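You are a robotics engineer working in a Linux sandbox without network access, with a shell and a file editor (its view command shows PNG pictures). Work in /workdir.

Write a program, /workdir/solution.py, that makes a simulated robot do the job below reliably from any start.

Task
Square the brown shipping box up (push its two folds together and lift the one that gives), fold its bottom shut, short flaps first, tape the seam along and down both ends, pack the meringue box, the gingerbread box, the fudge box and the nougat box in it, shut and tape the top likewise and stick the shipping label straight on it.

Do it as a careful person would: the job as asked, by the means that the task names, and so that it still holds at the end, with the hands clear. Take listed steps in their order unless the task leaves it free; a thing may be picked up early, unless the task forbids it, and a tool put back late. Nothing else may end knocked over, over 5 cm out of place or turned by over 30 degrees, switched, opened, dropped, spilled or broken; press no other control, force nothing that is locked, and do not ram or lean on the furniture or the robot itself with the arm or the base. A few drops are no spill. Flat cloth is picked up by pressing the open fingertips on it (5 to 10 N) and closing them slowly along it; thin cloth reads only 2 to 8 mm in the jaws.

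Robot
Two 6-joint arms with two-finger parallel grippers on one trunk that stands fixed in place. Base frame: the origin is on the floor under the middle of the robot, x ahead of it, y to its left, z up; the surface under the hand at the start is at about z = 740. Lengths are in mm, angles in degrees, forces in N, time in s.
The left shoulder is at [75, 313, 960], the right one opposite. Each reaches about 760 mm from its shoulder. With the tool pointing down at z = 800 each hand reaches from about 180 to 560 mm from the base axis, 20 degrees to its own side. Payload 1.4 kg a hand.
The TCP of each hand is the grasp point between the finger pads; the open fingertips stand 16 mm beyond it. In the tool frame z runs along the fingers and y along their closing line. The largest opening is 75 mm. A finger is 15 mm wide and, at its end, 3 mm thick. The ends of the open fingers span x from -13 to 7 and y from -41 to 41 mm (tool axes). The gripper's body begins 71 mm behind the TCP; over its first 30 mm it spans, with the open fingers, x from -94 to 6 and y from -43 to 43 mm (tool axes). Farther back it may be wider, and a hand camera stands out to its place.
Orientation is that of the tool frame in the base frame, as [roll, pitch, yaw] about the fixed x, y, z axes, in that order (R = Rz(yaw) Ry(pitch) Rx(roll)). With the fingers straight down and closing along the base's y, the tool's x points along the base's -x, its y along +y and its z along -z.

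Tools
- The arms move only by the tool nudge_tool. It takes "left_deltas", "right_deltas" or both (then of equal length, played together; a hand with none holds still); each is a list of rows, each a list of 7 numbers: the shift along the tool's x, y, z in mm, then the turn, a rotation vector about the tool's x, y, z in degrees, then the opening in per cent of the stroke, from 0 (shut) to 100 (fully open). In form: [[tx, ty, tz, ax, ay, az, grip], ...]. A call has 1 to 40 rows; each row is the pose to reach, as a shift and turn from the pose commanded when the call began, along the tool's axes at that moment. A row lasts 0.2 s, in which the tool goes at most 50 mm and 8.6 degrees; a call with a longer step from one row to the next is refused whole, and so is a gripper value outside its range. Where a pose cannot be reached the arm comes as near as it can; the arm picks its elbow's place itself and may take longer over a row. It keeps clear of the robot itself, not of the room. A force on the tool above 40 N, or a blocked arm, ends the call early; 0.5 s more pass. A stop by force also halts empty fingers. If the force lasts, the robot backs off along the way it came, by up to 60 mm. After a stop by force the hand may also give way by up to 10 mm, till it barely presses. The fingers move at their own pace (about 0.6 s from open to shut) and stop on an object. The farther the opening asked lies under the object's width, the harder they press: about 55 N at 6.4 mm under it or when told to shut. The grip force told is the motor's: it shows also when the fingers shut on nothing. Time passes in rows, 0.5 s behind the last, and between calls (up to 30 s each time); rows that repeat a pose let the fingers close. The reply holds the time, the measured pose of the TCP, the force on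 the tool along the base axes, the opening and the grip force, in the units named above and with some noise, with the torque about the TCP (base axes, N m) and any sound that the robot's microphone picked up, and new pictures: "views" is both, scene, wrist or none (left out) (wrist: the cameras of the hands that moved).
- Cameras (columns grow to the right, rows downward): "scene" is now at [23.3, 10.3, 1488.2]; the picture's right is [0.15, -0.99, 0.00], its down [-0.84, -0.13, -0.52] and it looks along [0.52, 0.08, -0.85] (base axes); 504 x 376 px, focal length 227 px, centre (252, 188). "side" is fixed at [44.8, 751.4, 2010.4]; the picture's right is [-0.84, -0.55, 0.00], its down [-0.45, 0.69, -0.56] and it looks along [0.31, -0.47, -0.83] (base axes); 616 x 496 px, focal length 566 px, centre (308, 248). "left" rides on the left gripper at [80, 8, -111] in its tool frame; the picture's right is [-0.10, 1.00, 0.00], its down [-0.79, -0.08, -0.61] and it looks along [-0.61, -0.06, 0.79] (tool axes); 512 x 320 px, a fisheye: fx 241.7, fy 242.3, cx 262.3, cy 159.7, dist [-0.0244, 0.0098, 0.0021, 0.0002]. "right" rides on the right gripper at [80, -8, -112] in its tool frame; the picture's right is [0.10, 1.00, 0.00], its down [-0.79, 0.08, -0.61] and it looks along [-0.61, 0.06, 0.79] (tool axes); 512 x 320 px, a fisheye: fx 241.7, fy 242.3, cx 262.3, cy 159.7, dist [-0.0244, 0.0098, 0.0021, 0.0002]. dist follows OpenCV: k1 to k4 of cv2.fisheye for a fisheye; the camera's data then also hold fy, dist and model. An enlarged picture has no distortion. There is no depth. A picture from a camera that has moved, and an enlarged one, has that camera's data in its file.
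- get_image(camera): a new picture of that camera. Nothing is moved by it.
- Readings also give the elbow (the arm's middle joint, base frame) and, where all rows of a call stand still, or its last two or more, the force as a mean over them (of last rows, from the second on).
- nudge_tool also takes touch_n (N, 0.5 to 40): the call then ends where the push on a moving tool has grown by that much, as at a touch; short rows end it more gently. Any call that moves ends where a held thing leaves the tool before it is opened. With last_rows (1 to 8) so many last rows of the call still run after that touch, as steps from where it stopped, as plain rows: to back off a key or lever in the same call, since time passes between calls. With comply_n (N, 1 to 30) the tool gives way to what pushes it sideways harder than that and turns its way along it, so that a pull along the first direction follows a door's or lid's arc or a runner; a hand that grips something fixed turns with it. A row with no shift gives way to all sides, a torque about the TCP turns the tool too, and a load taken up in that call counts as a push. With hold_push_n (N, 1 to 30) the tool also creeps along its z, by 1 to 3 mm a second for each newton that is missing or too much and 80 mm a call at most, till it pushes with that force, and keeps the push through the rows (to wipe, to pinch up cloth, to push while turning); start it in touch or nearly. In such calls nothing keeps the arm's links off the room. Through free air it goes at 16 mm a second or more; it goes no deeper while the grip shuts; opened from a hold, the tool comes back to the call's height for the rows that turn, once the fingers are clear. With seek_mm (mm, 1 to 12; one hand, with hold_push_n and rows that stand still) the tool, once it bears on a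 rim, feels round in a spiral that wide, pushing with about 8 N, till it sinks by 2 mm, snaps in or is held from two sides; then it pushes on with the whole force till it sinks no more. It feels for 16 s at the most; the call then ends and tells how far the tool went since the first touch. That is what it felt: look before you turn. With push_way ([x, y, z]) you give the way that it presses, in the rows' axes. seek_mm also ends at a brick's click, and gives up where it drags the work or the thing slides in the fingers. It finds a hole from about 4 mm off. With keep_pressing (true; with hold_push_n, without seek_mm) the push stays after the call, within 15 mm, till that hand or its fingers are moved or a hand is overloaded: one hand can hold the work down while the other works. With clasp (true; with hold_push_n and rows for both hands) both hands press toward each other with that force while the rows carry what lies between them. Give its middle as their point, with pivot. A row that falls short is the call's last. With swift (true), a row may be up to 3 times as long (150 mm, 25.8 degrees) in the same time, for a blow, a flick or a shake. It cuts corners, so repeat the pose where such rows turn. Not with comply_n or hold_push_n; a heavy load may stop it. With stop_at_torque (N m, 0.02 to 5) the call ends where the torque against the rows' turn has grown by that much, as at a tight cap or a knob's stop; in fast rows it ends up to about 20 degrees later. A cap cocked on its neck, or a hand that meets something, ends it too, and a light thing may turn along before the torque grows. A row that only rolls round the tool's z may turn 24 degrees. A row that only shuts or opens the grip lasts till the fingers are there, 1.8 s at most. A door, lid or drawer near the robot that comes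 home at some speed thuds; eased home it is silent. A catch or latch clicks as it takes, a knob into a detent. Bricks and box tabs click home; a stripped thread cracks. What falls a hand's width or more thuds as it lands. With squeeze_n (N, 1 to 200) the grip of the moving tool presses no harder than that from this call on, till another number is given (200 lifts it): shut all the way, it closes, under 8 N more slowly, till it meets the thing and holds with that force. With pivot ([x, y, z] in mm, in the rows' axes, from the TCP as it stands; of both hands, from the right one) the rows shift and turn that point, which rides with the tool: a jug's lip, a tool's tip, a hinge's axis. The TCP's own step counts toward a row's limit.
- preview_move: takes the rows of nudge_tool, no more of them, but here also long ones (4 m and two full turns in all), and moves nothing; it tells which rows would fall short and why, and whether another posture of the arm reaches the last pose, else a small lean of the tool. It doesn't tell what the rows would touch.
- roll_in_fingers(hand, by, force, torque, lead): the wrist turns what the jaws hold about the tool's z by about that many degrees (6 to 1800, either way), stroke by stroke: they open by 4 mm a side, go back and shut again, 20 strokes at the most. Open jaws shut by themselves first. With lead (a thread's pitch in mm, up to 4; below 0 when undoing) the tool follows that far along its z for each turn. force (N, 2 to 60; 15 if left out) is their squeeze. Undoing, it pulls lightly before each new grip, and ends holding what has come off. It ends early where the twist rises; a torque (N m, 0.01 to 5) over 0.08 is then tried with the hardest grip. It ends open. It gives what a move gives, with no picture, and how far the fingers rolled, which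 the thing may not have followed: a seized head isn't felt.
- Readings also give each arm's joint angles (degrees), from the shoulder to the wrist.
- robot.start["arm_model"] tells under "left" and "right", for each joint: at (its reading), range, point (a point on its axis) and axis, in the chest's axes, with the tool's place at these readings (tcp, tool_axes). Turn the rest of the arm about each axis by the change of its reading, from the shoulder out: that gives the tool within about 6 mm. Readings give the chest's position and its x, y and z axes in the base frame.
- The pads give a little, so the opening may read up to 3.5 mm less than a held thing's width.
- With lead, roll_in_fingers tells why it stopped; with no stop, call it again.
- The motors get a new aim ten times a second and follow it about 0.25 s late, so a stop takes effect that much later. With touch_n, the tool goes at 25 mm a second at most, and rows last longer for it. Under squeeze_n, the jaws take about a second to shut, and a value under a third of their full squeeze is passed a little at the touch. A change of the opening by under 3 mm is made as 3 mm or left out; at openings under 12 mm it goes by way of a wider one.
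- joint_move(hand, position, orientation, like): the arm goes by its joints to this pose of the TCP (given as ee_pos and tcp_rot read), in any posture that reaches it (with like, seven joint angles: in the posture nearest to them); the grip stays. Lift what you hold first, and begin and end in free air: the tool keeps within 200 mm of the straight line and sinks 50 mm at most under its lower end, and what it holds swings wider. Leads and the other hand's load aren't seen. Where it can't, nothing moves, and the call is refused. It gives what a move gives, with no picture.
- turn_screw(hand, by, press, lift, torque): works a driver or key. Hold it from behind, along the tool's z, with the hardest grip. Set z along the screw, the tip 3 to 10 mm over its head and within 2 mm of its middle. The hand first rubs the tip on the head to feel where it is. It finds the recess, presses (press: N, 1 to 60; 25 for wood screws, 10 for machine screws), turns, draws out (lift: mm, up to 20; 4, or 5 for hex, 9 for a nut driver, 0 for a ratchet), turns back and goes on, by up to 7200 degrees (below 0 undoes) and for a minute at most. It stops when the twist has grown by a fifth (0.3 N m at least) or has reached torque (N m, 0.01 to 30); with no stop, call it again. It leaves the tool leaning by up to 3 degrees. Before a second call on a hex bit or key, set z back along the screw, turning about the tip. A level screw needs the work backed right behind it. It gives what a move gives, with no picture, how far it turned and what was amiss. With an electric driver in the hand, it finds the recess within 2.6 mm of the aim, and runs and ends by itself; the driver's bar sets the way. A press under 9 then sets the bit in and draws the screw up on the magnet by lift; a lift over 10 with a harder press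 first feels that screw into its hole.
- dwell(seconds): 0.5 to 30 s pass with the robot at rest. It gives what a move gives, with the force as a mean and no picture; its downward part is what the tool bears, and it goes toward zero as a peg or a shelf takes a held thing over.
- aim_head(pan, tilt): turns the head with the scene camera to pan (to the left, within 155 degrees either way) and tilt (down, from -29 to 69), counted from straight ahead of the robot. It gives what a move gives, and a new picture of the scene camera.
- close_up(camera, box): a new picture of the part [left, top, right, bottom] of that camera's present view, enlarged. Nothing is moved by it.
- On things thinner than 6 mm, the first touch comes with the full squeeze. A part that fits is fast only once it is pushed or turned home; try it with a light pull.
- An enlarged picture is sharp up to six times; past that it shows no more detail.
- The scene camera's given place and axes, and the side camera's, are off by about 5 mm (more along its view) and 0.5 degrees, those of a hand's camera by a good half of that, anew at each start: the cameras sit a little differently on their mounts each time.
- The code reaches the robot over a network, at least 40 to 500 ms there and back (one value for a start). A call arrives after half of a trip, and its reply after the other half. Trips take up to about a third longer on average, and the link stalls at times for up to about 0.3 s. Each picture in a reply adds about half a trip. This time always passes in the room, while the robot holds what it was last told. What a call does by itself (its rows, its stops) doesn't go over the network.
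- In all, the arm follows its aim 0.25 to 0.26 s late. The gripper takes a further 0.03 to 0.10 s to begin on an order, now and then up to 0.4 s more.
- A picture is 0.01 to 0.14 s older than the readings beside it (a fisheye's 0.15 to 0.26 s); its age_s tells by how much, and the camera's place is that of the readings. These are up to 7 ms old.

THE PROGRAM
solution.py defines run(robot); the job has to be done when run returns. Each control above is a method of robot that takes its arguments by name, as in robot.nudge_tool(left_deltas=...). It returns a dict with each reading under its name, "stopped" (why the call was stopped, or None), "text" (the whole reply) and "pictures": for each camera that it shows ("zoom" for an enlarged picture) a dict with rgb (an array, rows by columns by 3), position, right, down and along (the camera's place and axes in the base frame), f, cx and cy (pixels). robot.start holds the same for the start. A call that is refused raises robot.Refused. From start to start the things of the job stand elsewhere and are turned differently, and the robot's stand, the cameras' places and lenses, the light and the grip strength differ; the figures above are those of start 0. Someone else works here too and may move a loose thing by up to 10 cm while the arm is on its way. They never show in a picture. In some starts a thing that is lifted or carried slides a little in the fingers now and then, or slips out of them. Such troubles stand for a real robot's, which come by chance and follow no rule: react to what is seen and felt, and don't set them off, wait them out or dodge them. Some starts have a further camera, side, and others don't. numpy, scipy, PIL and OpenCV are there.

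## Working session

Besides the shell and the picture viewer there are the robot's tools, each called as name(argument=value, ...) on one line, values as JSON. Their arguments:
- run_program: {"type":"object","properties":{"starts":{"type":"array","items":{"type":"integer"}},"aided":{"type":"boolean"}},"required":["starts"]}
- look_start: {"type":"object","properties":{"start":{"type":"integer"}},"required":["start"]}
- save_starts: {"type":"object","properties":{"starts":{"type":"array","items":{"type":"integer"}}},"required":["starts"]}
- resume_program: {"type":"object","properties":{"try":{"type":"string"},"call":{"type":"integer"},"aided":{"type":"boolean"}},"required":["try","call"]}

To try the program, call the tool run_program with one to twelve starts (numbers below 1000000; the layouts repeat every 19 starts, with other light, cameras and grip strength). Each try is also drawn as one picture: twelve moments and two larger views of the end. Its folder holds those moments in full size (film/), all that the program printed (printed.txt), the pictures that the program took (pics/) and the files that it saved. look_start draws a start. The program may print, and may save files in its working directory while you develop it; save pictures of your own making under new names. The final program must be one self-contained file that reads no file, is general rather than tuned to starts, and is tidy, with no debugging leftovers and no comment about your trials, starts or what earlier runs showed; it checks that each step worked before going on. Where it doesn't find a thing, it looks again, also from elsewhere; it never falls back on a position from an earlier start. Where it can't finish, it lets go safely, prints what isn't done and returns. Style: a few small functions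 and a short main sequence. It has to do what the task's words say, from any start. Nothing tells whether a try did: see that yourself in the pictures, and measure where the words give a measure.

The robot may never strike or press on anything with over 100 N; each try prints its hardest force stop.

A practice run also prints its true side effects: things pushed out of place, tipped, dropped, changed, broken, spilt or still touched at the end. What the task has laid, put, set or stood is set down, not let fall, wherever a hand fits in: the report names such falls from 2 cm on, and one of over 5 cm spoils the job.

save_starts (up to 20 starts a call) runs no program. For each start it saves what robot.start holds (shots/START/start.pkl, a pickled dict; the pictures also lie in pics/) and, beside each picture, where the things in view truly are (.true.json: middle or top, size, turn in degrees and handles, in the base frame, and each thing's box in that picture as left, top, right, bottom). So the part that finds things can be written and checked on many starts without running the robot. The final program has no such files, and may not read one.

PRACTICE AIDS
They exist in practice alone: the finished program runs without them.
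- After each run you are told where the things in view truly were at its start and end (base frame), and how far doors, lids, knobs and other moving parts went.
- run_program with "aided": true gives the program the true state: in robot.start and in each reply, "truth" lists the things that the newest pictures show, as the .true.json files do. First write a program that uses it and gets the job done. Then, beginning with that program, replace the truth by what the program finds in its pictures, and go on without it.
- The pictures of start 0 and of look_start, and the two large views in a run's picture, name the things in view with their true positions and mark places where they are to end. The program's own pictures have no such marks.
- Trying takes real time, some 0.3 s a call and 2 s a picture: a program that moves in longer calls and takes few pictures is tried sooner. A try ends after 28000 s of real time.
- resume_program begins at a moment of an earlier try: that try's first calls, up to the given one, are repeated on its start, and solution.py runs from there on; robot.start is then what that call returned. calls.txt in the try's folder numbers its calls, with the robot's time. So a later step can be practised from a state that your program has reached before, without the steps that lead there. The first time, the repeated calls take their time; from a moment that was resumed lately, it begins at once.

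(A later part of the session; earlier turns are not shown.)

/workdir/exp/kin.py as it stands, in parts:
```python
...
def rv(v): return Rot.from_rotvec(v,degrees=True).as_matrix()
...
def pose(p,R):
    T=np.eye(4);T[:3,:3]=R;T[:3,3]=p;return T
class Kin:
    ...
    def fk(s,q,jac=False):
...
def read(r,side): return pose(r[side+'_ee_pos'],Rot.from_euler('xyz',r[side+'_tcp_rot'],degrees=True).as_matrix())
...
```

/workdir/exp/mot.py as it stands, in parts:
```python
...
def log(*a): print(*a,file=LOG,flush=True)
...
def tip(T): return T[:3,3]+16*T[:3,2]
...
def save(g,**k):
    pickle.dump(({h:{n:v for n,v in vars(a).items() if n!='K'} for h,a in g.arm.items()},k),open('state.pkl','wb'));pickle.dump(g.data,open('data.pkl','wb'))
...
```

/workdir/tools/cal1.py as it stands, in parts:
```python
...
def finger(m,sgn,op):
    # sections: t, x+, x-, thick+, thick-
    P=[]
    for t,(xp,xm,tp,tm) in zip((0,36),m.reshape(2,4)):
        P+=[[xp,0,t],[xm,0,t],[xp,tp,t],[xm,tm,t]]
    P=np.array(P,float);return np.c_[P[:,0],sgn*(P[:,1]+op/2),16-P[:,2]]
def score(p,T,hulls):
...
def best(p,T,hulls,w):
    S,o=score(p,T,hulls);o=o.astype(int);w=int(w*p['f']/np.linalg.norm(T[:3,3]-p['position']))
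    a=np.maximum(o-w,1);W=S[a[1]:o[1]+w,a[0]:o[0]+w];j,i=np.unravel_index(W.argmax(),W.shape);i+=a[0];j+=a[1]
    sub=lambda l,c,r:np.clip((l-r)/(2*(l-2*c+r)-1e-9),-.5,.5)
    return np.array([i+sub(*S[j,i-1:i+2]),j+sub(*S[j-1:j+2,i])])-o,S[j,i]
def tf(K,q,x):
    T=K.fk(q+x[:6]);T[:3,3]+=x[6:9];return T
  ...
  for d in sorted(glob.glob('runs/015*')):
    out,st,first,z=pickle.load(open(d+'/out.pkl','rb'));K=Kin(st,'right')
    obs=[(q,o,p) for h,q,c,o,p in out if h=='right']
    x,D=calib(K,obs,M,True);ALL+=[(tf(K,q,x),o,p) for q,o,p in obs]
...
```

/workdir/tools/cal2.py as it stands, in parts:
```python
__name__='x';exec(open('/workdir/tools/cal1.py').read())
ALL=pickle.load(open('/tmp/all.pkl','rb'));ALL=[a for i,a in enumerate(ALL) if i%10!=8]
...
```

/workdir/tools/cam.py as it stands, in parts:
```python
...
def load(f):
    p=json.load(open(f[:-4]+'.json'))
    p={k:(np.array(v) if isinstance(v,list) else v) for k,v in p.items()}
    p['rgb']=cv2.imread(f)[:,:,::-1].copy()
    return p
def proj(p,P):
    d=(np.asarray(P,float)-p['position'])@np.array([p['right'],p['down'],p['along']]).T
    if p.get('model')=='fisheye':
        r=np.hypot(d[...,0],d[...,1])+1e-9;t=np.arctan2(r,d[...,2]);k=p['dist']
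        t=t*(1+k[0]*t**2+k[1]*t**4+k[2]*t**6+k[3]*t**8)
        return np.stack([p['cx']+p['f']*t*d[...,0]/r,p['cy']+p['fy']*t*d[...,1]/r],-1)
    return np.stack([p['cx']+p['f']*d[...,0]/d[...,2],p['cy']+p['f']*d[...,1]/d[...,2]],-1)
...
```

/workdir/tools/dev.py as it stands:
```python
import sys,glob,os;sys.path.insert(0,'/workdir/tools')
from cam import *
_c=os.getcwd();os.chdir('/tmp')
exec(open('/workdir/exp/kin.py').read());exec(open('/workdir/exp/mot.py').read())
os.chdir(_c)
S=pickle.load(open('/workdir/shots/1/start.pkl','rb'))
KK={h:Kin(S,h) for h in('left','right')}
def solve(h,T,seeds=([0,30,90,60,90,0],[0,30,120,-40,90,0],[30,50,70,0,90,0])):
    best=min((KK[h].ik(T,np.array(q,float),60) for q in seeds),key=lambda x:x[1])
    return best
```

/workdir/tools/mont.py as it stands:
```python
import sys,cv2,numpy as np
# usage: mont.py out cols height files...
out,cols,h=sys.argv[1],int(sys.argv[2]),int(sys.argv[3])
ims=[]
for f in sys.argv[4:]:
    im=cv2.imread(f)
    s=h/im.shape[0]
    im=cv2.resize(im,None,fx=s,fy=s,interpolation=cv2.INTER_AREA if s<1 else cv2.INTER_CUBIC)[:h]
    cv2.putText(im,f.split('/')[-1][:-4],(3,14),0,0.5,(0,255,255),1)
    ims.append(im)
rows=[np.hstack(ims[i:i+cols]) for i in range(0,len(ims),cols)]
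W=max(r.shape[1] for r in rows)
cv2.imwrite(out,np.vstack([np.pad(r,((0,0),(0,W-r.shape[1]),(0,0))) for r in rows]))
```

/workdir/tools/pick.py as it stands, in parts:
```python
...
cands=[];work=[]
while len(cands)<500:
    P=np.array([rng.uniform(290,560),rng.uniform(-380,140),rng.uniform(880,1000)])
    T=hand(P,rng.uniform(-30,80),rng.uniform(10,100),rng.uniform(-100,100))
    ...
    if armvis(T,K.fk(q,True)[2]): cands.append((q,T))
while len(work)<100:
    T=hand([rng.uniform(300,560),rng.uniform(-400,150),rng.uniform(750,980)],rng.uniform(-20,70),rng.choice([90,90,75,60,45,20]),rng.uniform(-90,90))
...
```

View /workdir/view/a.png

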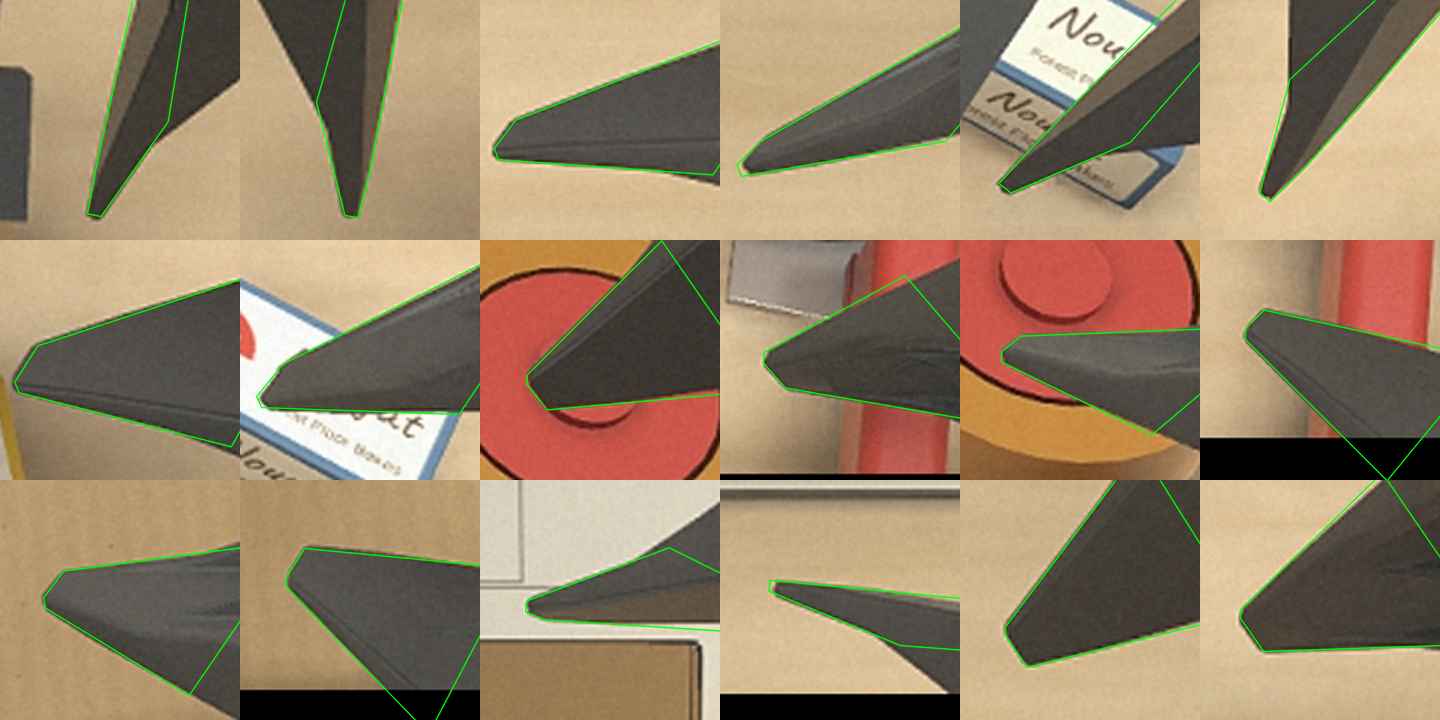

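```bash
cd /workdir; sed -i 's/^M=np.array.*/M=np.array([6,-5,2.5,2,6.5,-36,9.5,9.])/' tools/cal1.py; sed -i 's/^q=np.array.*//' tools/cal1.py;  sed -i "s/if h=='right'\]/if h=='right'];obs.pop(8)/" tools/cal1.py; python3 tools/cal1.py
```

```text
0 [  0.38   0.92  -0.81  -1.76  -0.02   0.54 -18.77 -12.38   2.9 ] rms 5.9820371481796 1.1749534061575213
1 [ -0.37   0.08   0.66  -4.74  -0.82   2.6  -27.1   -7.16   9.94] rms 0.8696276308855165 1.1376066796367943
2 [ -0.54   0.12   0.8   -4.5   -1.31   2.15 -26.89  -6.58  12.81] rms 0.9693068570511464 1.4680045017922492
[0.22 0.56 0.58 0.59 0.34 0.62 0.65 0.6  0.59 0.6  0.6  0.51 0.57 0.47 0.5  0.55 0.64 0.62] 
 [-0.82  0.56 -0.52 -2.59  0.21  1.03  0.58  0.84 -1.11  0.53  0.42 -0.52 -0.31  1.02  0.22 -0.8   1.3  -1.19] 
 [-4.24  4.03  0.25 -0.42  0.95 -1.14 -0.21  0.26  0.17  0.61 -0.56  0.39 -0.3   0.21  0.44  0.86  0.2   0.53]
0 [ 0.33  0.21  0.61 -0.98 -0.01  0.69 -9.04 -5.25 -2.12] rms 2.5311559950867664 0.3471776445971368
1 [ -0.14   0.18   0.94  -2.97  -0.33   5.37 -13.09  -5.03  -1.03] rms 0.9872188352660588 1.7447802818177292
2 [ -0.11  -0.03   1.12  -3.08  -0.03   5.53 -12.81  -4.42  -0.99] rms 0.8543527355099879 0.36399806283486097
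[0.62 0.61 0.62 0.58 0.52 0.63 0.61 0.55 0.61 0.56 0.54 0.48 0.58 0.49 0.57 0.59 0.61 0.64] 
 [ 0.1  -0.44 -0.52 -1.88 -0.21  0.81  0.83  1.4  -1.27  0.45  0.55 -0.32 -0.75  1.01 -0.04 -0.43  1.26 -0.45] 
 [-0.32 -0.2  -0.09 -0.48  0.17 -0.55 -0.13 -0.02 -0.07  0.7  -0.35  0.14  0.01 -0.32 -0.03  0.63  0.42  0.58]
0 [ 0.29 -1.95  4.43 -1.83 -0.31  0.37 14.82  3.98  5.31] rms 4.325563342821304 0.6909319416752427
1 [-0.93  0.07  2.58  3.31 -2.54  0.65 22.44  8.59  9.15] rms 2.136580056205008 1.6723719912838637
2 [-0.36 -0.33  1.61  2.74 -2.    2.1  19.63  4.46  0.41] rms 1.0575096572242129 0.39615250236721655
[0.57 0.44 0.6  0.58 0.61 0.55 0.59 0.47 0.63 0.57 0.55 0.43 0.56 0.48 0.46 0.57 0.59 0.64] 
 [-0.46 -0.07 -0.62 -2.71 -0.07  1.59  0.52  2.37 -1.2  -0.08  1.08 -0.33 -0.16  0.24  0.12 -0.67  0.71  0.1 ] 
 [-0.35  0.65 -0.31 -0.25  0.42 -0.79  0.09 -0.21 -0.07  0.25 -0.61  0.06  0.02 -0.52 -0.25  0.49  0.29  0.42]
```

```bash
cd /workdir; python3 - <<'E'
s=open('tools/pick.py').read()
s=s[:s.index('while len(work)')].replace('len(cands)<500','len(cands)<200').replace('rng.uniform(880,1000)','rng.uniform(860,1050)').replace('<885','<865')
s+='''
Q=[c[0] for c in cands];sel=[0]
while len(sel)<45: sel.append(int(np.argmax([min(np.linalg.norm((q-Q[j])*[1.5,1.5,1,1,1,.6]) for j in sel) for q in Q])))
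Q=[Q[j] for j in sel];o=[];cur=np.array([-35,0,95,75,90,0])
def low(a,b): return min(tip(K.fk(a+(b-a)*t))[2] for t in np.linspace(0,1,8))
while Q:
    i=int(np.argmin([np.abs(q-cur).max()+(500 if low(cur,q)<840 else 0) for q in Q]));print(int(low(cur,Q[i])),end=' ');cur=Q.pop(i);o.append(cur)
print(low(cur,np.array([-35,0,95,75,90,0])))
np.save('/workdir/exp/poses45.npy',np.array(o).round())
'''
exec(s)
E
sed "s|^POSES=.*|POSES=np.load('/workdir/exp/poses45.npy')|" exp/e6.py > exp/e7.py; cat exp/kin.py exp/mot.py exp/e7.py > solution.py
```

```text
847 847 943 991 996 1005 1005 990 990 943 943 952 937 937 974 956 956 1020 1034 1034 944 907 907 851 851 895 982 981 987 1020 1027 1027 1034 932 932 964 964 961 961 919 919 944 944 986 901 901.6759672567374
```

run_program(starts=[3])

```text
start 3: the program ran to its end; ended at 355 s after 279 calls; force stops 0; side effects: none; picture: runs/016_start3/film.png
truly, at the start (base frame, mm): brown shipping box middle [429.0, 54.0, 742.0], turned -79.0 degrees; meringue box middle [302.0, 275.0, 761.0], turned 10.0 degrees; brown shipping box inside top [385.0, 45.0, 823.0], turned -79.0 degrees; gingerbread box middle [361.0, 407.0, 757.0], turned -25.0 degrees; fudge box middle [290.0, -525.0, 755.0], turned 150.0 degrees; nougat box middle [456.0, -473.0, 754.0], turned -48.0 degrees; shipping label middle [482.0, 305.0, 815.0], turned -97.0 degrees; red tape gun middle [416.0, -323.0, 769.0], turned 5.0 degrees; short toadstool stem middle [348.0, -720.0, 777.0], turned -90.0 degrees; label feeder middle [508.0, 302.0, 777.0], turned -97.0 degrees; chocolate fir middle [448.0, -720.0, 795.0], turned -90.0 degrees; brown shipping box right bottom flap middle [379.0, -150.0, 745.0], turned to -0.0 degrees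 (shut 90.0, open 0.0); brown shipping box back bottom flap middle [369.0, -121.0, 751.0], turned to 0.0 degrees (shut 90.0, open 0.0); cake pillar middle [498.0, -720.0, 801.0], turned -90.0 degrees; tall toadstool stem middle [398.0, -770.0, 788.0], turned -90.0 degrees; chocolate fir middle [448.0, -770.0, 795.0], turned -90.0 degrees
truly, at the end (base frame, mm): brown shipping box middle [429.0, 54.0, 742.0], turned -79.0 degrees; meringue box middle [302.0, 275.0, 761.0], turned 10.0 degrees; brown shipping box inside top [385.0, 45.0, 823.0], turned -79.0 degrees; gingerbread box middle [361.0, 407.0, 757.0], turned -25.0 degrees; fudge box middle [290.0, -525.0, 755.0], turned 150.0 degrees; nougat box middle [456.0, -473.0, 754.0], turned -48.0 degrees; shipping label middle [482.0, 305.0, 815.0], turned -97.0 degrees; red tape gun middle [416.0, -323.0, 769.0], turned 5.0 degrees; label feeder middle [508.0, 302.0, 777.0], turned -97.0 degrees; short toadstool stem middle [348.0, -720.0, 777.0], turned -90.0 degrees; chocolate fir middle [448.0, -720.0, 795.0], turned -90.0 degrees; brown shipping box right bottom flap middle [379.0, -150.0, 745.0], turned to -0.0 degrees (shut 90.0, open 0.0); cake pillar middle [498.0, -720.0, 801.0], turned -90.0 degrees; brown shipping box back bottom flap middle [369.0, -121.0, 751.0], turned to 0.0 degrees (shut 90.0, open 0.0); cake pillar middle [498.0, -770.0, 801.0], turned -90.0 degrees
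truly, parts that move: brown shipping box right bottom flap turns from 90 (shut) to 0 (open) degrees: -0 at the start, -0 to -0 on the way, -0 at the end; brown shipping box back bottom flap turns from 90 (shut) to 0 (open) degrees: 0 at the start, 0 to 0 on the way, 0 at the end; brown shipping box left wall turns from 90 (shut) to 0 (open) degrees: 2 at the start, 2 to 2 on the way, 2 at the end; brown shipping box left bottom flap turns from 90 (shut) to 0 (open) degrees: 0 at the start, 0 to 0 on the way, 0 at the end; brown shipping box left top flap turns from 90 (shut) to 0 (open) degrees: 0 at the start, 0 to 0 on the way, 0 at the end; brown shipping box front bottom flap turns from 90 (shut) to 0 (open) degrees: 0 at the start, 0 to 0 on the way, 0 at the end; brown shipping box front top flap turns from 90 (shut) to 0 (open) degrees: 0 at the start, 0 to 0 on the way, 0 at the end; brown shipping box back wall turns from 90 (shut) to 0 (open) degrees: 178 at the start, 178 to 178 on the way, 178 at the end
```

```bash
cd /workdir; cat > tools/cal3.py <<'E'
__name__='x';exec(open('/workdir/tools/cal1.py').read())
def smap(p,T,f,w):
    S,o=score(p,T,[f]);o=o.astype(int);S=np.pad(S,w);return S[o[1]:o[1]+2*w+1,o[0]:o[0]+2*w+1]
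def peak(S):
    j,i=np.unravel_index(S[1:-1,1:-1].argmax(),(S.shape[0]-2,S.shape[1]-2));i+=1;j+=1
    sub=lambda l,c,r:np.clip((l-r)/(2*(l-2*c+r)-1e-9),-.5,.5)
    return np.array([i+sub(*S[j,i-1:i+2]),j+sub(*S[j-1:j+2,i])]),S[j,i]
def detect(p,T,op,w,slack):
    k=p['f']/np.linalg.norm(T[:3,3]-p['position']);w=int(w*k);s=int(slack*k)
    S=[smap(p,T,finger(M,g,op),w+s) for g in(-1,1)]
    B=sum(cv2.dilate(m,np.ones((2*s+1,)*2)) for m in S)[s:-s,s:-s];j,i=np.unravel_index(cv2.GaussianBlur(B,(0,0),2).argmax(),B.shape)
    out=[]
    for g,m in zip((-1,1),S):
        d,sc=peak(m[j:j+2*s+1,i:i+2*s+1]);c=np.array([-3,g*(op/2+2),9,1]);out.append((c,proj(p,(T@c)[:3])+d+[i-w-s,j-w-s],sc))
    return out
def grav(K,q):
    T,Jm,P=K.fk(q,True);A=Jm[3:].T
    ms=[(1.4,(P[1]+P[2])/2,2),(1.0,(P[2]+P[3])/2,3),(0.45,(P[3]+P[4])/2,4),(0.4,P[5],5),(0.75,(T@[-38,0,-95,1])[:3],6)]
    tau=np.zeros(6)
    for m,c,n in ms:
        for j in range(n): tau[j]+=A[j]@np.cross((c-P[j])/1000,[0,0,-9.81*m])
    return tau
def camx(p,c):
    R=rv(c[:3]);p=dict(p);p['position']=p['position']+c[3:]
    for k in('right','down','along'): p[k]=R@p[k]
    return p
if len(sys.argv)>1:
  out,st,first,z=pickle.load(open(sys.argv[1]+'/out.pkl','rb'));DD={}
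  for h in('left','right'):
    K=Kin(st,h);obs=[o[1:] for o in out if o[0]==h];x=np.zeros(9)
    for it in range(3):
        D=[(q,p,detect(p,tf(K,q,x),op,*((35,5),(8,3),(4,2))[it]),c) for q,c,op,p in obs]
        def res(x):
            r=np.array([[(proj(p,(tf(K,q,x)@c)[:3])-u)*np.linalg.norm(K.fk(q)[:3,3]-p['position'])/p['f']*(min(d[0][2],d[1][2])>0.3) for c,u,sc in d] for q,p,d,_ in D])
            return np.r_[r.mean(1).ravel()/1.2,(r[:,0]-r[:,1]).ravel()/0.6,x/np.r_[[3]*6,15,15,15]]
        f=least_squares(res,x,loss='soft_l1');x=f.x;n=len(obs)*2
        print(h,it,x,'rms',f.fun[:n].std()*1.2,f.fun[n:2*n].std()*.6,sum(min(d[2][0][2],d[2][1][2])>.3 for d in D))
    DD[h]=(K.__dict__,[(q,{k:v for k,v in p.items() if k!='rgb'},d,c) for q,p,d,c in D if min(d[0][2],d[1][2])>.4],x)
  pickle.dump((DD,st),open('/tmp/dd.pkl','wb'))
E
time python3 tools/cal3.py runs/016_start3
cat > tools/cal4.py <<'E'
import sys;sys.argv=sys.argv[:1];exec(open('/workdir/tools/cal3.py').read())
DD,st=pickle.load(open('/tmp/dd.pkl','rb'))
for h,(kd,D,x0) in DD.items():
    K=Kin(st,h);G=[grav(K,d[0]) for d in D]
    def model(x,mode,q,g,cmd):
        dq=x[:6].copy()
        if 'c' in mode: dq+=x[9:15]*g*[1,.1,.1,1,1,1]
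        if 'b' in mode: dq+=x[15:21]*np.tanh(g/0.1)
        if 'd' in mode: dq+=x[21:27]*np.sign(cmd-q)
        if 's' in mode: dq+=x[27:33]*(q-[0,20,100,30,70,0])/100
        T=K.fk(q+dq);T[:3,3]+=x[6:9]
        if 't' in mode: T=T@pose(x[33:36],np.eye(3))
        if 'r' in mode: T=T@pose([0,0,0],rv(x[36:39]))
        return T
    def res(x,mode):
        r=[]
        for (q,p,d,cmd),g in zip(D,G):
            T=model(x,mode,q,g,cmd)
            if 'k' in mode: p=camx(p,np.r_[x[39:42],0,0,0])
            r.append([(proj(p,(T@c)[:3])-u)*np.linalg.norm(T[:3,3]-p['position'])/p['f'] for c,u,sc in d])
        r=np.array(r);return np.r_[r.mean(1).ravel(),(r[:,0]-r[:,1]).ravel(),x[:9]/np.r_[[6]*6,30,30,30],x[9:]*.3]
    for mode in('','k','kc','kb','kd','ks','kt','kr','kcb','kcbt'):
        f=least_squares(res,np.r_[x0,np.zeros(33)],args=(mode,),loss='soft_l1',max_nfev=12);x=f.x;n=2*len(D)
        print(h,mode,'%.2f %.2f'%(f.fun[:n].std(),f.fun[n:2*n].std()),x[:9],*[(k,x[a:b]) for k,a,b in(('c',9,15),('b',15,21),('d',21,27),('s',27,33),('t',33,36),('r',36,39),('k',39,42)) if k in mode],flush=True)
E
time python3 tools/cal4.py | sed 's/array//g; s/  */ /g'
```

```text
left 0 [ 0.   -0.78  0.54 -1.66  0.3   0.13 -6.25  7.11 -0.84] rms 1.0742572523069172 0.8816834863684454 41
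left 1 [-0.01 -0.69  0.53 -1.53  0.13 -0.03 -6.27  7.35  0.45] rms 1.0232352049388707 0.6797174152994765 42
left 2 [ 0.02 -0.66  0.56 -1.59  0.22 -0.03 -6.35  7.29  0.75] rms 1.013418131343036 0.4891835144859824 41
right 0 [-0.5  -0.07  0.53  5.6  -2.    0.63 22.1   4.6   1.04] rms 1.9386906328298277 1.5832837875246897 42
right 1 [-0.4  -0.64  0.81  4.17 -2.01  1.82 20.39  4.68 -4.  ] rms 1.069075209841519 0.45198641921011484 45
right 2 [-0.35 -0.64  0.8   4.16 -1.98  1.85 20.48  4.43 -3.98] rms 1.0586106079785267 0.43748895909887314 45
left 0.96 0.51 [ 0.04 -0.62 0.21 -1.22 0.05 0.01 -5.78 8.32 -1.77]
left k 0.90 0.48 [ 0.25 -0.5 0.31 -1.42 0.11 0.18 -5.45 5.38 -3.45] ('k', ([-0.26, 0.16, -0.31]))
left kc 0.76 0.37 [ 0.2 -1.4 0.91 -1.74 0.26 0. -9.65 2.08 -3.33] ('c', ([ 0. , 1.28, -0.53, 0.86, 0.6 , 0.7 ])) ('k', ([-0.28, 0.81, -0.55]))
left kb 0.82 0.43 [ 0.21 -0.63 0.3 -1.6 -0.08 0.11 -6.16 4.77 -1.99] ('b', ([0. , 0.26, 0.09, 0.37, 0.32, 0.49])) ('k', ([-0.22, 0.28, -0.36]))
left kd 0.67 0.47 [ 0.33 -0.33 0.24 -1.44 0.09 0.18 -6.94 5.39 -3.67] ('d', ([-0.13, -0.01, -0.03, -0.08, -0.12, -0.03])) ('k', ([-0.26, 0.31, -0.37]))
left ks 0.80 0.37 [ 0.33 -0.49 0.3 -0.93 0.23 0.14 -10.25 2.59 -5.3 ] ('s', ([-0.29, 0.73, -0.52, -1.31, -0.33, -0.11])) ('k', ([-0.34, 0.76, -0.55]))
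left kt 0.78 0.47 [ 0.32 -0.24 0.11 -1.04 0.43 0.28 -6.56 3.84 -5.52] ('t', ([-1.1 , 0.35, -1.94])) ('k', ([-0.25, 0.42, -0.34]))
left kr 0.82 0.49 [ 0.31 -0.4 0.14 -1.14 0.08 -0.11 -5.86 6.54 -4.54] ('r', ([-0.32, -4.69, -0.3 ])) ('k', ([-0.16, 0.27, -0.32]))
left kcb 0.74 0.37 [ 0.19 -1.49 0.67 -1.76 0.17 0.04 -9.41 2.09 -2.82] ('c', ([-0. , 1.14, -0.46, 0.71, 0.44, 0.04])) ('b', ([0. , 0.23, 0.2 , 0.15, 0.12, 0.4 ])) ('k', ([-0.28, 0.77, -0.54]))
left kcbt 0.67 0.35 [ 0.17 -1.88 0.68 -1.61 0.12 -0.04 -9. 1.43 -3.32] ('c', ([-0. , 1.45, -0.24, 0.66, 0.77, 0. ])) ('b', ([-0. , 0.24, 0.21, 0.09, 0.14, -0.01])) ('t', ([-1.31, 0.2 , -0.53])) ('k', ([-0.28, 0.77, -0.52]))
right 0.98 0.49 [-0.35 -0.62 0.6 4.35 -2.06 1.9 21.18 3.81 -5.96]
right k 0.97 0.49 [-1.1 -0.77 0.53 4.37 -2.1 1.96 18.86 3.83 -6.38] ('k', ([ 0.08, -0.18, -0.74]))
right kc 0.84 0.38 [-1.2 -1.67 0.71 4.15 -2.09 1.72 16.05 6.15 -5.51] ('c', ([0. , 1.21, 0.07, 0.78, 0.9 , 0.62])) ('k', ([ 0.05, 0.25, -0.61]))
right kb 0.91 0.44 [-1.14 -0.68 0.41 4.17 -2.36 1.87 18.26 4.5 -5.15] ('b', ([0. , 0.06, 0.13, 0.37, 0.39, 0.34])) ('k', ([ 0.07, -0.11, -0.71]))
right kd 0.86 0.50 [-1.05 -0.62 0.54 4.32 -2.08 1.97 17.94 3.43 -6.68] ('d', ([-0.09, -0.05, 0. , -0.03, -0.14, -0. ])) ('k', ([ 0.06, -0.05, -0.72]))
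right ks 0.90 0.41 [-1.1 -1. 0.44 5.08 -2. 1.88 16.88 4.83 -7.67] ('s', ([ 0.04, 0.59, -0.48, -1.23, -0.55, -0.11])) ('k', ([ 0.04, 0.1 , -0.67]))
right kt 0.87 0.51 [-1.08 -0.59 0.22 4.76 -1.92 1.99 18.22 5.37 -8.53] ('t', ([-0.79, -0.07, -1.61])) ('k', ([ 0.1 , -0.06, -0.73]))
right kr 0.92 0.50 [-1.09 -0.75 0.39 4.55 -2.14 1.97 18.91 3.08 -7.08] ('r', ([ 0.2 , -3.5 , -0.06])) ('k', ([ 0.01, -0.17, -0.75]))
right kcb 0.83 0.37 [-1.2 -1.7 0.6 4.06 -2.07 1.77 15.94 6.14 -5.1 ] ('c', ([0. , 1.17, 0.06, 0.64, 1.02, 0.04])) ('b', ([-0. , 0.09, 0.18, 0.15, -0.1 , 0.35])) ('k', ([ 0.05, 0.26, -0.6 ]))
right kcbt 0.76 0.37 [-1.23 -2.05 0.62 4.16 -2.24 1.69 16.52 6.66 -5.64] ('c', ([ 0. , 1.43, 0.17, 0.69, 1.23, -0. ])) ('b', ([ 0. , 0.08, 0.19, 0.06, 0.08, -0.19])) ('t', ([-1.19, -0.06, -0.15])) ('k', ([ 0.07, 0.21, -0.62]))
real	0m27.269s
user	0m25.364s
sys	0m2.018s

real	0m33.559s
user	0m44.781s
sys	0m0.032s
```

```bash
cd /workdir
rm -f view/a.png; python3 tools/mont.py view/a.png 3 376 $(for s in 1 2 3; do ls runs/015_start$s/pics/*zoom*.png 2>/dev/null | tail -3; done); ls runs/015_start1/pics | tail -8
```

```text
085_zoom.json
085_zoom.png
087_zoom.json
087_zoom.png
089_zoom.json
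089_zoom.png
090_zoom.json
090_zoom.png
```

View /workdir/view/a.png

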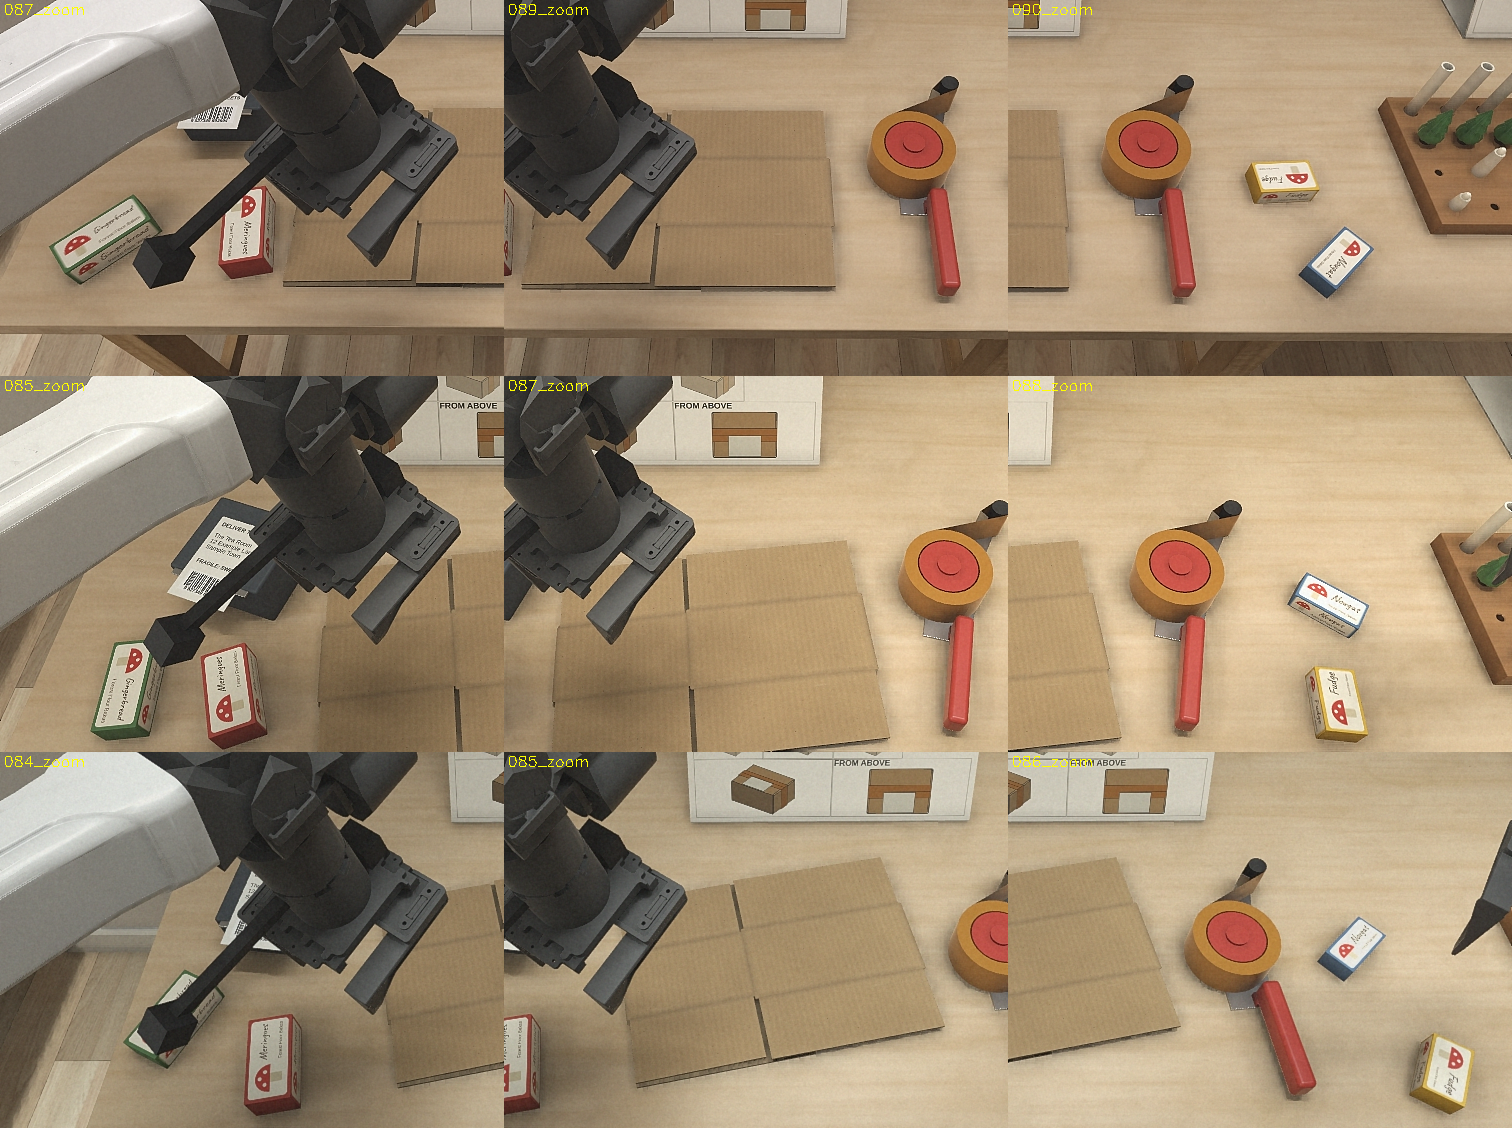

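```bash
mkdir -p /workdir/src; cd /workdir/src; cat > a_geom.py <<'E'
"""Square up, tape, pack, close and label a shipping box with two soft arms."""
import cv2
import numpy as np
from scipy.optimize import least_squares
from scipy.spatial.transform import Rotation

TABLE = 740.0
HANDS = ("left", "right")
X, Y, Z = np.eye(3)


# ---------------------------------------------------------------- geometry

def unit(v):
    return np.asarray(v, float) / np.linalg.norm(v, axis=-1, keepdims=True)


def frame(origin=(0, 0, 0), axes=np.eye(3)):
    T = np.eye(4)
    T[:3, :3], T[:3, 3] = axes, origin
    return T


def shift(x=0.0, y=0.0, z=0.0):
    return frame((x, y, z))


def turn(axis, degrees, about=(0, 0, 0)):
    R = cv2.Rodrigues(np.radians(np.asarray(axis, float) * degrees))[0]
    return frame(about - R @ about, R)


def aim(origin, z, x):
    """The frame with this z axis and its x axis as near to x as can be."""
    z = unit(z)
    x = unit(x - z * (z @ x))
    return frame(origin, np.c_[x, np.cross(z, x), z])


def at(T, points):
    return np.asarray(points, float) @ T[:3, :3].T + T[:3, 3]


def inv(T):
    return np.linalg.inv(T)


def rotvec(R):
    return Rotation.from_matrix(R[:3, :3]).as_rotvec(degrees=True)


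def apart(A, B):
    """Distance and angle between two frames."""
    return np.linalg.norm(A[:3, 3] - B[:3, 3]), np.linalg.norm(rotvec(inv(A) @ B))


def between(A, B, t):
    T = A @ turn(rotvec(inv(A) @ B), t)
    T[:3, 3] = A[:3, 3] + (B[:3, 3] - A[:3, 3]) * t
    return T


def heading(v):
    return np.degrees(np.arctan2(v[1], v[0]))


def level(degrees):
    return turn(Z, degrees)[:3, 0]


def wrap(degrees, period=360):
    return (degrees + period / 2) % period - period / 2


def sin(degrees):
    return np.sin(np.radians(degrees))


def cos(degrees):
    return np.cos(np.radians(degrees))


def block(T, low, high):
    """A cuboid as (frame at its middle, half sizes), from its corners in the frame T."""
    low, high = np.array(low, float), np.array(high, float)
    return T @ frame((low + high) / 2), np.abs(high - low) / 2

E
cat > b_vision.py <<'E'

# ---------------------------------------------------------------- pictures

def project(picture, points):
    d = (points - picture["position"]) @ np.array([picture[k] for k in ("right", "down", "along")]).T
    return picture["f"] * d[..., :2] / d[..., 2:] + (picture["cx"], picture["cy"])


def unproject(picture, pixels, height):
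    """The points at this height that lie behind these pixels."""
    d = (np.asarray(pixels, float) - (picture["cx"], picture["cy"])) / picture["f"]
    ray = d @ np.array([picture["right"], picture["down"]]) + picture["along"]
    return picture["position"] + ray * (height - picture["position"][2]) / ray[..., 2:]


def scale(picture, point):
    """Pixels to the millimetre at a point."""
    return picture["f"] / ((point - picture["position"]) @ picture["along"])


def hidden(picture, points, blocks):
    """Which points lie behind one of the blocks."""
    covered = np.zeros(len(points), bool)
    for T, half in blocks:
        start = at(inv(T), points)
        way = unit(at(inv(T), picture["position"]) - start) + 1e-9
        ends = np.array([(-half - start) / way, (half - start) / way])
        covered |= ends.max(0).min(1) > np.maximum(ends.min(0).max(1), 0) + 0.3
    return covered


def block_edges(blocks, shortest=10):
    lines = []
    for T, half in blocks:
        for i in np.flatnonzero(2 * half > shortest):
            for signs in ((1, 1), (1, -1), (-1, 1), (-1, -1)):
                lines.append(at(T, [np.insert(signs, i, end) * half for end in (-1, 1)]))
    return lines


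def dotted(lines, spacing=9):
    """Points along lines, and the lines' directions there."""
    points, ways = [], []
    for a, b in lines:
        n = max(1, int(np.linalg.norm(b - a) / spacing))
        points += [a + (b - a) * (i + 0.5) / n for i in range(n)]
        ways += [unit(b - a)] * n
    return np.array(points), np.array(ways)


class Edges:
    """How strongly a picture shows an edge, for each pixel and each of 12 directions."""

    def __init__(self, picture):
        self.picture, self.widened = picture, {}
        light = np.log(cv2.GaussianBlur(picture["rgb"].astype(np.float32), (0, 0), 0.8) + 12)
        warmth = 2.5 * cv2.GaussianBlur(light[..., 0] - light[..., 2], (0, 0), 0.8)
        down, right = np.gradient(np.dstack([light.mean(2), warmth]), axis=(0, 1))
        self.maps = []
        for angle in np.arange(12) * 15:
            across, along = down * cos(angle) - right * sin(angle), down * sin(angle) + right * cos(angle)
            step = np.maximum(np.abs(across) - np.abs(along), 0).max(2) ** 2
            self.maps.append((step / (step + 0.04 ** 2)).astype(np.float32))

    def read(self, points, ways, slack):
        """Edge strength at points with these directions, if each may be off by slack pixels."""
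        if slack not in self.widened:
            square = np.ones((2 * slack + 1,) * 2)
            self.widened[slack] = np.pad([cv2.GaussianBlur(cv2.dilate(m, square), (0, 0), 0.5 + slack / 2)
                                          for m in self.maps], ((0, 0), (1, 1), (1, 1)))
        maps, pixels = self.widened[slack], project(self.picture, points)
        d = project(self.picture, points + ways) - pixels
        direction = np.rint(np.arctan2(d[..., 1], d[..., 0]) * 12 / np.pi).astype(int) % 12
        u, v = (np.clip(pixels[..., i] + 1.5, 0, maps.shape[2 - i] - 1).astype(int) for i in (0, 1))
        return maps[direction, v, u]


def locate(edges, lines, guess, spread, blocks=(), others=()):
    """The pose near guess at which a model's lines lie best on a picture's edges, and how well (0 to 1).

    spread bounds the shifts along and turns about the model's axes; blocks are the model's own solids
    and others those of the room that may hide it.
    """
    points, ways = dotted(lines)
    seen = ~hidden(edges.picture, at(guess, points), [(guess @ T, half) for T, half in blocks] + list(others))
    if seen.sum() < 10:
        return guess, 0.0
    points, ways = points[seen], ways[seen]
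    lever = np.r_[1, 1, 1, np.full(3, np.radians(np.linalg.norm(points, axis=1).mean()))]
    random, best, reach = np.random.default_rng(0), np.zeros((1, 6)), np.array(spread, float)
    for step, count in ((5, 16000), (3, 3000), (1.5, 1500), (0.7, 800), (0.3, 600)):
        tries = best[random.integers(len(best), size=count)] + random.uniform(-1, 1, (count, 6)) * reach
        R = guess[:3, :3] @ Rotation.from_rotvec(tries[:, 3:], degrees=True).as_matrix()
        some = slice(None, None, 1 + len(points) * count // 2000000)
        fit = edges.read(points[some] @ R.transpose(0, 2, 1) + at(guess, tries[:, None, :3]),
                         ways[some] @ R.transpose(0, 2, 1), int(step * scale(edges.picture, guess[:3, 3]))).mean(1)
        best, reach = tries[np.argsort(-fit)[:count // 100]], np.minimum(reach, 1.5 * step / lever)
    found = best.mean(0)
    return guess @ frame(found[:3]) @ turn(found[3:], 1), fit.max()

E
cat > d_box.py <<'E'

# ---------------------------------------------------------------- the box

# The box's frame: x along the seam, y across it, z out of the end that is worked on.
LONG, SHORT, DEEP, FLAP, CARD = 110.0, 80.0, 51.0, 80.0, 4.0


def walls(skew=90):
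    """The frames of front, right, back and left wall (y inward), with their half widths."""
    lean = SHORT * np.array([cos(skew), sin(skew), 0])
    return [(frame(-lean), LONG), (shift(LONG) @ turn(Z, skew), SHORT),
            (frame(lean) @ turn(Z, 180), LONG), (shift(-LONG) @ turn(Z, 180 + skew), SHORT)]


def flap_frame(wall, fold, end=1, skew=90):
    """The frame at a flap's crease: z toward its free edge, y out of its inner face."""
    W, _ = walls(skew)[wall]
    return W @ turn(Y, 90 - 90 * end) @ shift(z=DEEP - CARD * (wall % 2)) @ turn(X, -fold)


def flap_block(wall, fold, end=1, skew=90):
    half = walls()[wall][1] - CARD
    return block(flap_frame(wall, fold, end, skew), (-half, -CARD, 0), (half, 0, FLAP))


def box_blocks(near=(0,) * 4, far=(0,) * 4, skew=90):
    """The box's panels, with the flaps of its two ends folded by these angles."""
    panels = [block(W, (-half, -CARD, -DEEP + CARD * (i % 2)), (half, 0, DEEP - CARD * (i % 2)))
              for i, (W, half) in enumerate(walls(skew))]
    return panels + [flap_block(i, folds[i], end, skew) for end, folds in ((1, near), (-1, far)) for i in range(4)]

E
cat > ../tools/v.py <<'E'
import glob,pickle,sys,time,json,os
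for f in sorted(glob.glob('/workdir/src/[a-y]_*.py')): exec(compile(open(f).read(),f,'exec'))
np.set_printoptions(precision=1,suppress=True,linewidth=200)
def loadpic(f):
    p=json.load(open(f[:-4]+'.json'));p={k:(np.array(v) if isinstance(v,list) else v) for k,v in p.items()};p['rgb']=cv2.imread(f)[:,:,::-1].copy();return p
def draw(p,lines,T=np.eye(4),blocks=(),im=None,k=1,col=(0,255,0)):
    if im is None: im=cv2.resize(p['rgb'][:,:,::-1],None,fx=k,fy=k,interpolation=cv2.INTER_CUBIC)
    P,_=dotted(lines,4);P=at(T,P);P=P[~hidden(p,P,[(T@B,h) for B,h in blocks])]
    for u in (project(p,P)+.5)*k-.5:
        if 0<=u[0]<im.shape[1]-1 and 0<=u[1]<im.shape[0]-1: im[int(u[1]+.5),int(u[0]+.5)]=col
    return im
def sheet(ims,cols,f='/workdir/view/a.png'):
    H=max(i.shape[0] for i in ims);W=max(i.shape[1] for i in ims);ims=[np.pad(i,((0,H-i.shape[0]),(0,W-i.shape[1]),(0,0))) for i in ims]
    ims+=[ims[0]*0]*(-len(ims)%cols);cv2.imwrite(f,np.vstack([np.hstack(ims[i:i+cols]) for i in range(0,len(ims),cols)]))
def things(r): return {t['name'].replace('brown shipping box','').strip():t for t in r.get('truth',[])}
E
cd ..; cat > /tmp/t.py <<'E'
exec(open('/workdir/tools/v.py').read())
ims=[]
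for d in ('015_start1','015_start2','016_start3'):
    out,st,first,z=pickle.load(open(f'/workdir/runs/{d}/out.pkl','rb'));p=z[1]['pictures']['zoom']
    B=box_blocks(skew=2);L=block_edges(B);t=time.time()
    T,s=locate(Edges(p),L,aim((400,20,TABLE+6.8),-X,-Y),(130,0,130,0,35,0),B)
    print(T[:3,3],heading(T[:3,0]),s,time.time()-t,at(T,walls(2)[0][0][:3,3]))
    ims.append(draw(p,L,T,B))
sheet(ims,3)
E
rm -f view/a.png; python3 /tmp/t.py
```

```text
[467.7  96.1 746.8] -90.15732758793425 0.41231298 0.9643163681030273 [467.9 176.1 744. ]
[359.7  54.1 746.8] -83.74231693731238 0.26898682 0.724639892578125 [351.  133.6 744. ]
[445.  -16.1 746.8] -78.74737432204817 0.4848779 0.8427550792694092 [429.4  62.3 744. ]
```

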